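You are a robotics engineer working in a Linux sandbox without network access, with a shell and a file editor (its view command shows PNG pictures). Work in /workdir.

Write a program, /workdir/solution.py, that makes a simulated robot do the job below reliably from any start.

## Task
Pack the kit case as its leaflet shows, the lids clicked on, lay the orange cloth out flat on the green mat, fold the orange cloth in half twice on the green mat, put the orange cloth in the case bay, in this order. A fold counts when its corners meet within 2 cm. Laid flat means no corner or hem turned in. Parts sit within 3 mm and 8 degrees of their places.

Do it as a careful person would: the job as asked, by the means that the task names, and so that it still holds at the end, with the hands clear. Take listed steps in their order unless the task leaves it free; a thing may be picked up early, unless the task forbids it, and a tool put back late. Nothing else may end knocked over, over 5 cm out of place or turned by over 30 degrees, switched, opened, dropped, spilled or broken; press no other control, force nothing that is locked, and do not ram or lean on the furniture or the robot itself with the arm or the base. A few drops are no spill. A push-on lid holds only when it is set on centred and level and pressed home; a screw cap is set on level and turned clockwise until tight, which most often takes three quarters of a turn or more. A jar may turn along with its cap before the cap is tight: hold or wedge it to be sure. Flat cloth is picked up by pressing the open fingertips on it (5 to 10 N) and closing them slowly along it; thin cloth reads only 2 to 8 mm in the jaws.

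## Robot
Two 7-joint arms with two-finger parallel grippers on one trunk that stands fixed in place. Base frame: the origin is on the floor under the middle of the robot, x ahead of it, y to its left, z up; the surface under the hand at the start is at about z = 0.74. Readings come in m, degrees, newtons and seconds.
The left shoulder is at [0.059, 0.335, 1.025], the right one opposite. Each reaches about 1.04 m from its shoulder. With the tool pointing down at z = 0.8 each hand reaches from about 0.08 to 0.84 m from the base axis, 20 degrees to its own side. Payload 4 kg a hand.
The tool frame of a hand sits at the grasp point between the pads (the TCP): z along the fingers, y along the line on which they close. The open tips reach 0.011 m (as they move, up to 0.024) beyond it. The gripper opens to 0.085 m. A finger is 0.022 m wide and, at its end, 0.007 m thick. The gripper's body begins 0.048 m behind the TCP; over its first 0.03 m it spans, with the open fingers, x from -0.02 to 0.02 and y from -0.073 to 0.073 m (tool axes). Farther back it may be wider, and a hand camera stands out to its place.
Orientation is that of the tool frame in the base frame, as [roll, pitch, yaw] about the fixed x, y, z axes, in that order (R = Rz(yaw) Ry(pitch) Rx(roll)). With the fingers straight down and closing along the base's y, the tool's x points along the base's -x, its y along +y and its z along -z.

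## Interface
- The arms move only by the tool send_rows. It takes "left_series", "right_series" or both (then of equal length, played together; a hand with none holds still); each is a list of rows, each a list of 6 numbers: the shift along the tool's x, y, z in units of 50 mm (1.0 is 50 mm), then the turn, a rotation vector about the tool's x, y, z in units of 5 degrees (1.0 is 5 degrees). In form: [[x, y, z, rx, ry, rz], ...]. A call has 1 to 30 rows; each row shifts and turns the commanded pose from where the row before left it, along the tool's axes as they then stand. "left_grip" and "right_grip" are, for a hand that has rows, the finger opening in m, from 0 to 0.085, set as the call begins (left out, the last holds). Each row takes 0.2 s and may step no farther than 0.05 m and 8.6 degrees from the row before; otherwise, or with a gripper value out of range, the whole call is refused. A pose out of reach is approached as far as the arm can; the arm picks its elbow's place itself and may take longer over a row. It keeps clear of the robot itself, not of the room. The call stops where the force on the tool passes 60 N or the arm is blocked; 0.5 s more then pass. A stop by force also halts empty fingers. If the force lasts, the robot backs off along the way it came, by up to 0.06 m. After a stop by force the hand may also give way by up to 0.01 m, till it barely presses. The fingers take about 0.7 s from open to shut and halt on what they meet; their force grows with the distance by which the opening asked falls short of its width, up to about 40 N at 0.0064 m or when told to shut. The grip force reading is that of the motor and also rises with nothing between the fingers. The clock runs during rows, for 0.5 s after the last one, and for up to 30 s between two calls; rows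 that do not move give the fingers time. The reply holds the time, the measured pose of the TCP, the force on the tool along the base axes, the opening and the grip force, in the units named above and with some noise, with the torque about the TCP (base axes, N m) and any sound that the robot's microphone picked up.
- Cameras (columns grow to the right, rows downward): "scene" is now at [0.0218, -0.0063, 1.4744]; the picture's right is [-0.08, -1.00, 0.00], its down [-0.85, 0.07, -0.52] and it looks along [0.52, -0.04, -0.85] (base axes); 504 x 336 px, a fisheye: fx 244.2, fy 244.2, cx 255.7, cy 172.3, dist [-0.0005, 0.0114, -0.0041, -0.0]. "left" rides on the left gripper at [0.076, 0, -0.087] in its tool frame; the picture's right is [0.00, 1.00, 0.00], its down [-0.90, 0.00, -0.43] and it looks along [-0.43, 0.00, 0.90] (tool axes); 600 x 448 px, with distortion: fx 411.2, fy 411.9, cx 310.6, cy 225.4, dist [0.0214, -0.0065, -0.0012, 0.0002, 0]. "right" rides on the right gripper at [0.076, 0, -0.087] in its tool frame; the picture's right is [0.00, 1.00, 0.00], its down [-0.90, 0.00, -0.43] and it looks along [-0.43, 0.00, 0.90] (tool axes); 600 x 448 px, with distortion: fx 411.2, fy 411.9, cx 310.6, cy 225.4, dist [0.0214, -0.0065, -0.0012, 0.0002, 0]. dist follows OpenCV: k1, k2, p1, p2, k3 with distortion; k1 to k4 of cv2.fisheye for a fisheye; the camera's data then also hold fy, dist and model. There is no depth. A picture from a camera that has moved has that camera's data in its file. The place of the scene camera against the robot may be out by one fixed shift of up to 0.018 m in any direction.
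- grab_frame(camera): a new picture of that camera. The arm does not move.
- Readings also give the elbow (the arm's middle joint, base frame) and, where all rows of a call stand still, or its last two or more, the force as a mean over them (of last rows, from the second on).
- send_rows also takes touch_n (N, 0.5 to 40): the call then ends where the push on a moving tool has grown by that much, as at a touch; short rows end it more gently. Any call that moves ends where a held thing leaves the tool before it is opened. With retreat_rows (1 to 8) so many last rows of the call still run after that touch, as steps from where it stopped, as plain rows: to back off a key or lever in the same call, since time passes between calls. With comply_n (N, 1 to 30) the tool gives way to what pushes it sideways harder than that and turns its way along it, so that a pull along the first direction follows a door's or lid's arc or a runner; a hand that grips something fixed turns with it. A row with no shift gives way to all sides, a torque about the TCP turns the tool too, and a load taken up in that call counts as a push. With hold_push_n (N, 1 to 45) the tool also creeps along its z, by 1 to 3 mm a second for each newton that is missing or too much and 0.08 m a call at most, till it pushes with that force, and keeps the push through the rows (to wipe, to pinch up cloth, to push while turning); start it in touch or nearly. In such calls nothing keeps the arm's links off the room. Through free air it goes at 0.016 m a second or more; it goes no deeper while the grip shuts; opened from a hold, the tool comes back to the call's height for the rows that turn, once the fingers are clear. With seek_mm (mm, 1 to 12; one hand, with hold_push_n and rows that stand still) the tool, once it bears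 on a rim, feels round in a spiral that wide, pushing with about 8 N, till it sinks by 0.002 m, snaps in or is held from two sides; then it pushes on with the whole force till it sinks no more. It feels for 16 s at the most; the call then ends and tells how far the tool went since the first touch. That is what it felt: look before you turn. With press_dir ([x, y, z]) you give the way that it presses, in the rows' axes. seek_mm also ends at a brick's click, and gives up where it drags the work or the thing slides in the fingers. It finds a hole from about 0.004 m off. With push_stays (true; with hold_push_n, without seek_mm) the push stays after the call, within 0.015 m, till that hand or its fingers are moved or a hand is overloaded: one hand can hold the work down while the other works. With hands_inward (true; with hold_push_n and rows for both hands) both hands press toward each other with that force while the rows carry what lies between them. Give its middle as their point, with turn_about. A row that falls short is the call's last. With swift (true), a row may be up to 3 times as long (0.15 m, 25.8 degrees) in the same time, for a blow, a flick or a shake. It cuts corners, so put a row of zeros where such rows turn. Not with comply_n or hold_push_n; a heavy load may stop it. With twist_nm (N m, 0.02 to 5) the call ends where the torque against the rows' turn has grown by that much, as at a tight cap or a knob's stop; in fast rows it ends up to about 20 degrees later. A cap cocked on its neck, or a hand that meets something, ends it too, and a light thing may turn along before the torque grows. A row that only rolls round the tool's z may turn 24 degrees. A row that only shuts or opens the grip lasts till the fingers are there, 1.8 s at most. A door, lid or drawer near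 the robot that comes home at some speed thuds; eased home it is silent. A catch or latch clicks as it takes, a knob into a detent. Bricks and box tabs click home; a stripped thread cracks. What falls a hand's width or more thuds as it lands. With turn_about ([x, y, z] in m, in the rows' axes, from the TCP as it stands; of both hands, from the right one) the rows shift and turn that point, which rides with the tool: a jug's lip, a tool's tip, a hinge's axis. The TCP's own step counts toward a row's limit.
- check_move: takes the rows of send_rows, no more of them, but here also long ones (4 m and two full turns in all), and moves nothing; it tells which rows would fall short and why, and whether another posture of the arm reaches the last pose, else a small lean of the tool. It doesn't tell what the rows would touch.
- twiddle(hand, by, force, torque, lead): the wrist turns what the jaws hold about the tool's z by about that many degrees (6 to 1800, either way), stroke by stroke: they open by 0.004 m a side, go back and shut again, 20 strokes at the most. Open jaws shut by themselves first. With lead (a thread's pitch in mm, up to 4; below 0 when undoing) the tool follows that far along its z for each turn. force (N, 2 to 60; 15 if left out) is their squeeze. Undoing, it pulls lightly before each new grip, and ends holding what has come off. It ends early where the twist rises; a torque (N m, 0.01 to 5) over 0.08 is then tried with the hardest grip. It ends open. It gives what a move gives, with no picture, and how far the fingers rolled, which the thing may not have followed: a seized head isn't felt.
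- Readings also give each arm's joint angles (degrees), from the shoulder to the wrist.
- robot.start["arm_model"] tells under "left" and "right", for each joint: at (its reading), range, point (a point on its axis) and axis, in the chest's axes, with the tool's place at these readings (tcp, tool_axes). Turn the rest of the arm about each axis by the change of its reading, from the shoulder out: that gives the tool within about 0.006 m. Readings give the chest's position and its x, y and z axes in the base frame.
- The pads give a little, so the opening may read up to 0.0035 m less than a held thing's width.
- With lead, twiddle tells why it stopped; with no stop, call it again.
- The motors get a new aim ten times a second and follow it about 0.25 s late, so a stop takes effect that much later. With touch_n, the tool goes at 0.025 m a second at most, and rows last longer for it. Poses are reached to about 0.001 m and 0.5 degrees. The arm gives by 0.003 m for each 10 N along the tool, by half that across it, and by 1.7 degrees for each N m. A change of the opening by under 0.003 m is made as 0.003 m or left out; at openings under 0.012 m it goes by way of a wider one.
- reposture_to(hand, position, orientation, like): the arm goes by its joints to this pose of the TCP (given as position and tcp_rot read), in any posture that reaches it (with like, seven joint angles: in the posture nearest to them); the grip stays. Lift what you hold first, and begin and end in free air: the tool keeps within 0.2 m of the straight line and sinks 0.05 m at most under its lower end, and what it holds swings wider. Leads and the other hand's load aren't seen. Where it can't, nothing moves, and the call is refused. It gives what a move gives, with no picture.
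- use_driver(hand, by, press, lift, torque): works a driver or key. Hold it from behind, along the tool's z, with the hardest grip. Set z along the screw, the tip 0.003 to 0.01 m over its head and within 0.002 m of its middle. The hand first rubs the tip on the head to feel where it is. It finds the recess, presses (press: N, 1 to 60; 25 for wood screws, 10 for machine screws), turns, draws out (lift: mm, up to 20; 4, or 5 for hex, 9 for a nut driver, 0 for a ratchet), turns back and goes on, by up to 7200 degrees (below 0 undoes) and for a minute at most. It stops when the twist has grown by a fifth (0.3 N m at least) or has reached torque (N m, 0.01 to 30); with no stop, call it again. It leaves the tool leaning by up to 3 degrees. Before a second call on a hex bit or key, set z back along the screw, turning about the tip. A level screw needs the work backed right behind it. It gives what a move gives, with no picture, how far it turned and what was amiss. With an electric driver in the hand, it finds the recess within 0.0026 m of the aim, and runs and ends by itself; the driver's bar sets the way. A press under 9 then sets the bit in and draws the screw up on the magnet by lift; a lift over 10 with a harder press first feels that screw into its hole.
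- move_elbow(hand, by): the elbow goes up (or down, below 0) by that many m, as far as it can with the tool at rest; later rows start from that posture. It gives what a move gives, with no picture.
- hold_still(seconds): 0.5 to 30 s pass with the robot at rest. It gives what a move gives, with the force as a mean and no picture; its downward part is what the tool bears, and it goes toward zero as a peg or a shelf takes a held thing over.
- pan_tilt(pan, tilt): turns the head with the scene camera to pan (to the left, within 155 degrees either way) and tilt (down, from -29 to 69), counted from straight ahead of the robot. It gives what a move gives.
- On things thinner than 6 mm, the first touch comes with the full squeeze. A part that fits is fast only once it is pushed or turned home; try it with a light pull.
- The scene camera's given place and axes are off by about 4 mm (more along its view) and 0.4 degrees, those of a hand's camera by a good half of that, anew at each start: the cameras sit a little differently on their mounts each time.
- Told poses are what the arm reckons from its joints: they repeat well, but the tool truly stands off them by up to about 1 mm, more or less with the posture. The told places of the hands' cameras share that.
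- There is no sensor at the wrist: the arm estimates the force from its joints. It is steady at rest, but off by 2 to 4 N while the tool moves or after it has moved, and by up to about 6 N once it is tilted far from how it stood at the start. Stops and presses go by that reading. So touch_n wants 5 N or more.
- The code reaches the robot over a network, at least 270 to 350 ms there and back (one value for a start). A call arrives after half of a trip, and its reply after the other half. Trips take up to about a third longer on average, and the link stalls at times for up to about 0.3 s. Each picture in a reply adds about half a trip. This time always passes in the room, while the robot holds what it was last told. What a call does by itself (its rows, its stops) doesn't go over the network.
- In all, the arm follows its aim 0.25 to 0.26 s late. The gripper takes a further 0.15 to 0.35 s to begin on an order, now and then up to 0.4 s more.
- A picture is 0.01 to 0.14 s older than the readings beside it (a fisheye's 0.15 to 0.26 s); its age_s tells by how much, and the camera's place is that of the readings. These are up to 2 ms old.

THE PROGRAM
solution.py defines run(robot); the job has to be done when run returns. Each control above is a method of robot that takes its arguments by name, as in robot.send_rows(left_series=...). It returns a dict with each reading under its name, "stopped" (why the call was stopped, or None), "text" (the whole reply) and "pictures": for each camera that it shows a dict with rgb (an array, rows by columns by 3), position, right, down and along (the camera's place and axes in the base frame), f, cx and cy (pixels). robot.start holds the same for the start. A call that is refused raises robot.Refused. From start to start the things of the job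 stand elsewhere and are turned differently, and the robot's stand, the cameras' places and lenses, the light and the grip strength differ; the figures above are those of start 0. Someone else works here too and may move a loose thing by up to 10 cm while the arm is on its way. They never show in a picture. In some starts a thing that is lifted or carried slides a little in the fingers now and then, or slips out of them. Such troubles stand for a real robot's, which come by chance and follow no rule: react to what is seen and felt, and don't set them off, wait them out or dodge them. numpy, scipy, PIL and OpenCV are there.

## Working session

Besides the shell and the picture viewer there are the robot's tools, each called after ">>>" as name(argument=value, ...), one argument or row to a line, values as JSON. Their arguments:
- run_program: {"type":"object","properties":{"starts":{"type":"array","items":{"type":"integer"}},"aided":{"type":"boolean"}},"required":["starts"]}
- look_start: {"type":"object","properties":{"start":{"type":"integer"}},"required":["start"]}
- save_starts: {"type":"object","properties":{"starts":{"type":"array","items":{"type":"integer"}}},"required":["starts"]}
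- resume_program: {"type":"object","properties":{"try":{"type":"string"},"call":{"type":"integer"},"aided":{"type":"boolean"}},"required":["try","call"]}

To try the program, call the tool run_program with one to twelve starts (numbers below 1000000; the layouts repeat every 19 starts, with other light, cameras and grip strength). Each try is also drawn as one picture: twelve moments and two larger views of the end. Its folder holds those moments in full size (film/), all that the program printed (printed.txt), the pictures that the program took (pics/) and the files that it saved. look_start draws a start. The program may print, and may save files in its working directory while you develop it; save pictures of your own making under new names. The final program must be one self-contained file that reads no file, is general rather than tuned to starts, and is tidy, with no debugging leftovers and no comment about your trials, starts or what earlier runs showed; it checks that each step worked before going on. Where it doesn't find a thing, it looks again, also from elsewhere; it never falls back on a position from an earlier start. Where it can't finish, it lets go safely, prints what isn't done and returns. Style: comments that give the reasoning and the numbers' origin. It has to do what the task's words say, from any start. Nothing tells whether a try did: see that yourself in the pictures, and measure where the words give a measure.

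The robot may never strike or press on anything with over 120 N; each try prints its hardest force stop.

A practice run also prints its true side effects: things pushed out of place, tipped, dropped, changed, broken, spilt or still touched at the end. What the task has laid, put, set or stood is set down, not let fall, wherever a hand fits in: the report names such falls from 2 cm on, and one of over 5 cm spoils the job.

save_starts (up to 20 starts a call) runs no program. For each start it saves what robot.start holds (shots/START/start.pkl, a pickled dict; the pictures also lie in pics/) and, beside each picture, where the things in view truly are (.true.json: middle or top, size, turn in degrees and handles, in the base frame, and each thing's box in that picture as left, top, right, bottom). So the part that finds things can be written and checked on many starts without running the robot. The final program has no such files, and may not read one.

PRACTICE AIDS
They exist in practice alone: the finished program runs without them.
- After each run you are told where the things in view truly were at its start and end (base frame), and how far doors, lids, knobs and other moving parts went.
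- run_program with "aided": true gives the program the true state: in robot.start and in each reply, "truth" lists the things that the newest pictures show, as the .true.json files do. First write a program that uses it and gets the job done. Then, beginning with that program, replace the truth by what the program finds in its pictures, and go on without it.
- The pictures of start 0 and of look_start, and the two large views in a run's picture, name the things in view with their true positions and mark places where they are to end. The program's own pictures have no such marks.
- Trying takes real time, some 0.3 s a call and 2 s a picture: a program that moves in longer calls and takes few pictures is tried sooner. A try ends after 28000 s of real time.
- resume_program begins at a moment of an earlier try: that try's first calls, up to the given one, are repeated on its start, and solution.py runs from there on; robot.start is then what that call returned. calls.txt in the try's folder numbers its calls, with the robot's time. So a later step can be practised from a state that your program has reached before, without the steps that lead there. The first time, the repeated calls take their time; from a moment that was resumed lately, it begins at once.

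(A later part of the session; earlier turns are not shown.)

```bash
cd /workdir; for s in 39 40 42 44; do echo == $s; python dev/cl.py 033_start$s | cut -c1-220; done
```

```text
== 39
    NOTE ('red', 'yellow', 'blue')
    TROUBLE the red pot is not in the jaws
    NOTE PACKED
173 355/557 SHEET 0.259 [ 0.6668 -0.0838] -70.8 [0.1599 0.1584] 0.0661 | 574,-75,1 667,-187,1 689,-153,1 717,17,1 0.26 0.808
    PAIR[(([0.715,0.017]),-118,(0.9)),(([0.665,-0.186]),118,(0.88))]0.79
    GRIP [0.0019]
    GRIP [0.0]
    GRIP [0.0019]
    SPAN 0.379 [0.0019, 0.0019]
207 443/934 SHEET 0.535 [ 0.6348 -0.1323] -88.9 [0.3503 0.15 ] 0.0591 | 528,-224,1 701,-334,8 534,-50,1 629,35,3 0.53 0.772
    PAIR[(([0.533,-0.049]),-9,(0.96)),(([0.527,-0.223]),19,(0.97))]0.93
    GRIP [0.0019]
    GRIP [0.0019]
    SPAN 0.408 [0.0019, 0.0019]
233 510/1109 SHEET 0.578 [ 0.6044 -0.1382] -87.3 [0.3662 0.1582] 0.0772 | 699,-341,14 494,-219,7 659,67,26 506,-71,1 0.57 0.769
    PAIR[(([0.487,-0.216]),25,(0.77)),(([0.7,-0.346]),130,(0.84))]1.11
    GRIP [0.0019]
    GRIP [0.0019]
    SPAN 0.2 [0.0019, 0.0019]
258 575/1289 SHEET 0.824 [ 0.6192 -0.1668] 0.2 [0.3495 0.2084] 0.0219 | 799,-266,2 785,-57,14 468,-115,2 446,-264,1 0.81 0.765
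    PAIR[(([0.794,-0.039]),-124,(0.55)),(([0.798,-0.265]),144,(0.88))]1.19
    GRIP [0.0]
    GRIP [0.0013]
    GRIP [0.0026]
    TROUBLE stopped in row 17 (right hand): the held thing left the tool; the commanded pose is now the measured one
288 649/1454 SHEET 0.313 [ 0.602 -0.1089] -27.5 [0.1933 0.1742] 0.0794 | 615,-67,2 725,-53,9 532,-167,4 640,-61,1 0.32 0.79
    PAIR[(([0.601,0.015]),-112,(0.85)),(([0.473,-0.159]),19,(0.87))]0.74
    GRIP [0.0026]
    GRIP [0.0029]
    SPAN 0.219 [0.0029, 0.0026]
317 719/1654 SHEET 0.821 [ 0.6699 -0.1181] -22.0 [0.3008 0.254 ] 0.058 | 581,51,2 491,-170,15 788,-315,10 705,-87,2 0.81 0.757
    PAIR[(([0.797,-0.035]),-146,(0.56)),(([0.484,-0.176]),18,(0.76))]0.22
    GRIP [0.0026]
    GRIP [0.0016]
    SPAN 0.352 [0.0016, 0.0026]
344 791/1863 SHEET 0.552 [ 0.6722 -0.1044] -41.1 [0.287 0.2165] 0.1273 | 559,-156,3 747,-293,11 503,-97,1 673,75,1 0.55 0.78
    PAIR[(([0.502,-0.097]),9,(0.94)),(([0.726,-0.291]),80,(0.42))]0.25
    GRIP [0.0019]
    GRIP [0.0019]
    SPAN 0.29 [0.0019, 0.0019]
370 857/2090 SHEET 0.944 [ 0.6563 -0.1494] -89.5 [0.3336 0.2517] 0.0075 | 540,-306,1 773,-318,11 783,3,17 532,17,1 0.92 0.759
    PAIR[(([0.532,0.017]),-43,(0.98)),(([0.538,-0.321]),51,(0.94))]2.75
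    GRIP [0.0026]
    GRIP [0.0019]
    SPAN 0.312 [0.0019, 0.0026]
396 920/2377 SHEET 0.962 [ 0.6402 -0.1544] -89.0 [0.3387 0.2532] 0.0126 | 761,-309,24 536,-327,9 517,10,5 749,-2,16 0.93 0.764
    PAIR[(([0.75,0.014]),-118,(0.56)),(([0.515,0.011]),-42,(0.95))]0.85
    GRIP [0.0019]
    GRIP [0.0029]
    SPAN 0.23 [0.0026, 0.0019]
423 988/2621 SHEET 1.008 [ 0.6142 -0.1238] -4.5 [0.3507 0.2566] 0.0127 | 452,16,1 437,-225,9 780,-267,6 787,-29,1 0.99 0.752
438 1023/2703 SHEET 1.015 [ 0.6024 -0.1329] -3.7 [0.3532 0.2568] 0.0182 | 436,6,1 431,-236,1 772,-274,5 775,-35,1 1.0 0.752
    PAIR[(([0.436,0.006]),-47,(0.91)),(([0.444,-0.253]),64,(0.52))]1.9
    TROUBLE the right hand did not get its corner
446 1037/2721 SHEET 1.014 [ 0.6023 -0.1331] -3.8 [0.3528 0.2569] 0.0183 | 436,6,1 431,-236,1 772,-274,5 775,-35,1 1.0 0.752
    PAIR[(([0.774,-0.02]),-128,(0.63)),(([0.772,-0.273]),129,(0.89))]1.85
    GRIP [0.0019]
    GRIP [0.0019]
    SPAN 0.194 [0.0026, 0.0019]
    END the cloth does not come flat
== 40
    NOTE ('red', 'yellow', 'blue')
    TROUBLE the red lid is not in the jaws
    NOTE PACKED
173 325/528 SHEET 0.3 [ 0.6237 -0.1288] 15.7 [0.1906 0.1647] 0.0525 | 522,-130,1 595,-234,2 745,-178,1 640,-30,1 0.31 0.801
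    PAIR[(([0.522,-0.131]),-30,(0.85)),(([0.595,-0.235]),109,(0.85))]0.6
    GRIP [0.002]
    TROUBLE the left hand did not get its corner
187 355/636 SHEET 0.396 [ 0.6226 -0.1714] 55.3 [0.222 0.1753] 0.0495 | 516,-233,1 645,-297,12 755,-171,1 640,-30,1 0.4 0.79
    PAIR[(([0.639,-0.015]),-109,(0.45)),(([0.517,-0.234]),7,(0.95))]0.43
    GRIP [0.0016]
    GRIP [0.0027]
    SPAN 0.359 [0.0027, 0.0]
214 425/902 SHEET 0.534 [0.4902 0.0663] 16.3 [0.3228 0.1618] 0.0698 | 356,61,2 327,25,-62 527,193,29 634,51,10 0.56 0.77
    PAIR[(([0.662,0.032]),132,(0.26)),(([0.352,-0.067]),86,(0.8))]0.48
    GRIP [0.0023]
    GRIP [0.0066]
    SPAN 0.326 [0.0062, 0.0023]
247 491/1126 SHEET 0.652 [ 0.6295 -0.1282] -72.0 [0.3107 0.1984] 0.0609 | 588,-238,1 591,-261,4 485,-12,1 688,24,19 0.64 0.766
    PAIR[(([0.485,-0.012]),-27,(0.95)),(([0.598,-0.305]),72,(0.88))]0.82
    GRIP [0.0012]
    GRIP [0.0016]
    TROUBLE stopped in row 14 (right hand): the held thing left the tool; the commanded pose is now the measured one
269 540/1265 SHEET 0.244 [0.5241 0.0538] 10.6 [0.2108 0.119 ] 0.0697 | 410,100,1 496,-1,1 649,12,22 505,97,5 0.25 0.795
    PAIR[(([0.41,0.099]),-39,(0.96)),(([0.447,-0.045]),69,(0.69))]0.65
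    GRIP [0.0]
    GRIP [0.0031]
    TROUBLE the cloth is not in view
293 582/1380 SHEET 0.23 [ 0.5293 -0.0261] 19.7 [0.2044 0.1204] 0.0738 | 412,-1,7 516,-78,1 664,-49,17 503,8,12 0.24 0.779
    PAIR[(([0.411,-0.003]),-21,(0.98)),(([0.484,-0.129]),92,(0.61))]0.54
    GRIP [0.0027]
    TROUBLE the left hand did not get its corner
307 606/1449 SHEET 0.233 [ 0.5379 -0.0822] 37.8 [0.1992 0.1223] 0.0732 | 423,-96,1 545,-138,1 673,-65,18 500,-59,17 0.24 0.784
    PAIR[(([0.476,-0.032]),-56,(0.83)),(([0.526,-0.198]),105,(0.54))]0.44
    GRIP [0.0027]
    TROUBLE the left hand did not get its corner
321 634/1528 SHEET 0.229 [ 0.5489 -0.127 ] 42.6 [0.1963 0.1222] 0.0704 | 438,-144,1 565,-183,1 685,-97,16 514,-101,15 0.24 0.785
    PAIR[(([0.491,-0.079]),-56,(0.79)),(([0.539,-0.247]),98,(0.75))]0.59
    GRIP [0.0027]
    GRIP [0.0027]
    SPAN 0.205 [0.0027, 0.002]
354 702/1753 SHEET 0.773 [ 0.6228 -0.1096] 75.6 [0.3053 0.248 ] 0.0787 | 618,-122,3 459,-256,23 539,68,1 719,-19,17 0.76 0.769
    PAIR[(([0.539,0.067]),-56,(0.89)),(([0.458,-0.257]),50,(0.8))]2.13
    GRIP [0.0023]
    GRIP [0.0023]
    SPAN 0.309 [0.0023, 0.0023]
384 767/1920 SHEET 0.796 [ 0.6003 -0.1249] -82.5 [0.3224 0.2209] 0.0129 | 521,-261,1 700,-270,32 668,46,12 470,14,1 0.78 0.772
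    PAIR[(([0.472,0.012]),-32,(0.92)),(([0.522,-0.292]),56,(0.82))]0.75
    GRIP [0.002]
    GRIP [0.0027]
    SPAN 0.294 [0.0027, 0.002]
410 826/2170 SHEET 0.999 [ 0.5987 -0.109 ] 86.8 [0.3542 0.2519] 0.0206 | 714,-293,2 467,-270,1 484,76,1 720,39,17 0.98 0.757
    PAIR[(([0.486,0.075]),-48,(0.63)),(([0.461,-0.266]),21,(0.8))]1.5
    GRIP [0.0023]
    GRIP [0.0023]
    SPAN 0.328 [0.0023, 0.0023]
439 893/2448 SHEET 1.005 [ 0.5726 -0.1125] -87.7 [0.3538 0.2532] 0.0127 | 453,-295,1 697,-269,10 684,63,15 446,49,7 0.99 0.755
    END the cloth does not come flat
== 42
    NOTE ('red', 'yellow', 'blue')
    TROUBLE the blue pot is not in the jaws
    NOTE PACKED
173 344/545 SHEET 0.254 [ 0.6614 -0.1236] 46.4 [0.1721 0.1382] 0.0281 | 573,-99,1 646,-211,1 643,-194,3 710,-46,1 0.26 0.802
    PAIR[(([0.574,-0.1]),-79,(0.91)),(([0.674,-0.206]),103,(0.69))]0.46
    GRIP [0.0027]
    GRIP [0.0]
    GRIP [0.0013]
    TROUBLE stopped in row 20 (left hand): the held thing left the tool; the commanded pose is now the measured one
204 418/843 SHEET 0.253 [ 0.5493 -0.278 ] 12.9 [0.2036 0.1213] 0.0432 | 455,-255,1 426,-237,1 665,-224,7 513,-233,2 0.27 0.802
    PAIR[(([0.427,-0.237]),-19,(0.95)),(([0.46,-0.36]),49,(0.49))]0.43
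    GRIP [0.0025]
    TROUBLE the left hand did not get its corner
226 461/998 SHEET 0.269 [ 0.5306 -0.3308] 43.9 [0.2183 0.1239] 0.051 | 431,-373,1 399,-364,1 627,-232,5 472,-312,2 0.28 0.801
    PAIR[(([0.399,-0.364]),14,(0.95)),(([0.494,-0.449]),80,(0.52))]0.29
    GRIP [0.0032]
    TROUBLE the left hand did not get its corner
247 505/1095 SHEET 0.246 [ 0.5534 -0.3987] 53.4 [0.2267 0.1 ] 0.0355 | 481,-472,1 451,-481,1 586,-262,5 492,-404,1 0.27 0.801
    PAIR[(([0.488,-0.386]),-17,(0.26)),(([0.451,-0.48]),42,(0.95))]0.09
    GRIP [0.002]
    TROUBLE the left hand did not get its corner
268 552/1207 SHEET 0.116 [ 0.5256 -0.4354] 58.2 [0.1419 0.0847] 0.0333 | 442,-577,1 416,-579,1 532,-338,5 448,-500,2 0.29 0.798
    TROUBLE the cloth shows no two corners
278 566/1227 SHEET 0.116 [ 0.5256 -0.4353] 58.2 [0.1418 0.0846] 0.0333 | 442,-577,1 416,-579,1 532,-338,5 448,-500,2 0.29 0.798
    TROUBLE the cloth shows no two corners
== 44
    NOTE ('red', 'yellow', 'blue')
    NOTE PACKED
155 319/485 SHEET 0.225 [ 0.6311 -0.2319] 45.1 [0.1474 0.1312] 0.038 | 562,-205,1 634,-327,2 649,-297,6 637,-131,1 0.23 0.816
    PAIR[(([0.563,-0.206]),-72,(0.85)),(([0.634,-0.326]),114,(0.82))]0.64
    GRIP [0.0019]
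    TROUBLE the left hand did not get its corner
169 353/584 SHEET 0.3 [ 0.6325 -0.2844] -44.2 [0.1765 0.1593] 0.0347 | 568,-221,1 671,-388,11 673,-341,3 634,-170,1 0.29 0.813
    PAIR[(([0.633,-0.17]),-102,(0.81)),(([0.675,-0.392]),122,(0.68))]0.53
    GRIP [0.0024]
    GRIP [0.0019]
    SPAN 0.403 [0.0019, 0.0024]
195 427/884 SHEET 0.572 [ 0.5084 -0.2581] 87.6 [0.3553 0.1609] 0.0731 | 396,-314,1 574,-464,9 396,-208,1 578,-64,22 0.57 0.769
    PAIR[(([0.58,-0.057]),-92,(0.46)),(([0.396,-0.207]),-7,(0.94))]1.68
    GRIP [0.0019]
    GRIP [0.0024]
    SPAN 0.208 [0.0024, 0.0019]
219 490/1046 SHEET 1.019 [ 0.5206 -0.2499] -1.4 [0.3557 0.2551] 0.0084 | 348,-117,1 346,-365,9 691,-374,10 702,-136,8 1.0 0.751
232 522/1112 SHEET 1.019 [ 0.5246 -0.2502] -2.1 [0.355 0.2553] 0.0101 | 354,-115,1 345,-370,6 695,-377,8 708,-140,2 0.99 0.752
    PAIR[(([0.355,-0.115]),-51,(0.9)),(([0.345,-0.371]),41,(0.93))]3.33
    GRIP [0.0024]
    GRIP [0.0019]
    SPAN 0.237 [0.0019, 0.0024]
259 590/1281 SHEET 1.017 [ 0.518 -0.2804] 4.7 [0.3521 0.2576] 0.017 | 686,-136,1 693,-377,10 354,-419,1 334,-172,12 0.99 0.752
    PAIR[(([0.33,-0.17]),-33,(0.96)),(([0.354,-0.419]),46,(0.88))]3.4
    GRIP [0.0019]
    GRIP [0.0019]
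    SPAN 0.222 [0.0019, 0.0019]
283 655/1432 SHEET 0.939 [ 0.5089 -0.2591] 0.0 [0.3241 0.2577] 0.0114 | 348,-129,1 355,-377,9 654,-381,6 647,-136,20 0.93 0.76
    PAIR[(([0.671,-0.131]),-136,(0.69)),(([0.675,-0.385]),140,(0.79))]2.08
    GRIP [0.0024]
    GRIP [0.0016]
    SPAN 0.224 [0.0016, 0.0024]
310 725/1624 SHEET 0.916 [ 0.5392 -0.2461] -13.0 [0.3207 0.2551] 0.0213 | 414,-83,1 365,-327,9 666,-361,28 696,-164,16 0.89 0.776
    PAIR[(([0.414,-0.083]),-59,(0.99)),(([0.69,-0.383]),133,(0.32))]0.24
    GRIP [0.0024]
    GRIP [0.0016]
    SPAN 0.395 [0.0016, 0.0024]
335 788/1812 SHEET 0.581 [ 0.5588 -0.3087] -64.0 [0.3307 0.1761] 0.076 | 592,-80,10 414,-220,9 554,-492,12 566,-331,3 0.58 0.768
    PAIR[(([0.595,-0.076]),-109,(0.77)),(([0.559,-0.5]),76,(0.75))]0.58
    GRIP [0.0019]
    GRIP [0.0]
    GRIP [0.0011]
    TROUBLE stopped in row 16 (left hand): the held thing left the tool; the commanded pose is now the measured one
365 862/2062 SHEET 0.24 [ 0.5092 -0.4262] -8.1 [0.1947 0.1135] 0.0373 | 467,-384,1 433,-407,1 619,-438,6 470,-437,25 0.24 0.788
    PAIR[(([0.424,-0.36]),-45,(0.8)),(([0.434,-0.505]),55,(0.89))]0.63
    GRIP [0.0]
    GRIP [0.0019]
    TROUBLE the left hand did not get its corner
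394 919/2332 SHEET 0.277 [ 0.5067 -0.4913] 14.7 [0.2145 0.1178] 0.0326 | 457,-474,5 422,-497,1 617,-448,2 465,-538,11 0.28 0.791
    PAIR[(([0.401,-0.456]),-28,(0.79)),(([0.415,-0.572]),53,(0.36))]0.08
    GRIP [0.0]
    GRIP [0.0024]
    TROUBLE the left hand did not get its corner
423 975/2560 SHEET 0.22 [ 0.5251 -0.5323] 3.1 [0.2155 0.101 ] 0.0372 | 464,-561,9 428,-592,1 650,-480,1 485,-632,7 0.33 0.792
    TROUBLE the cloth shows no two corners
    END the cloth does not come flat
```

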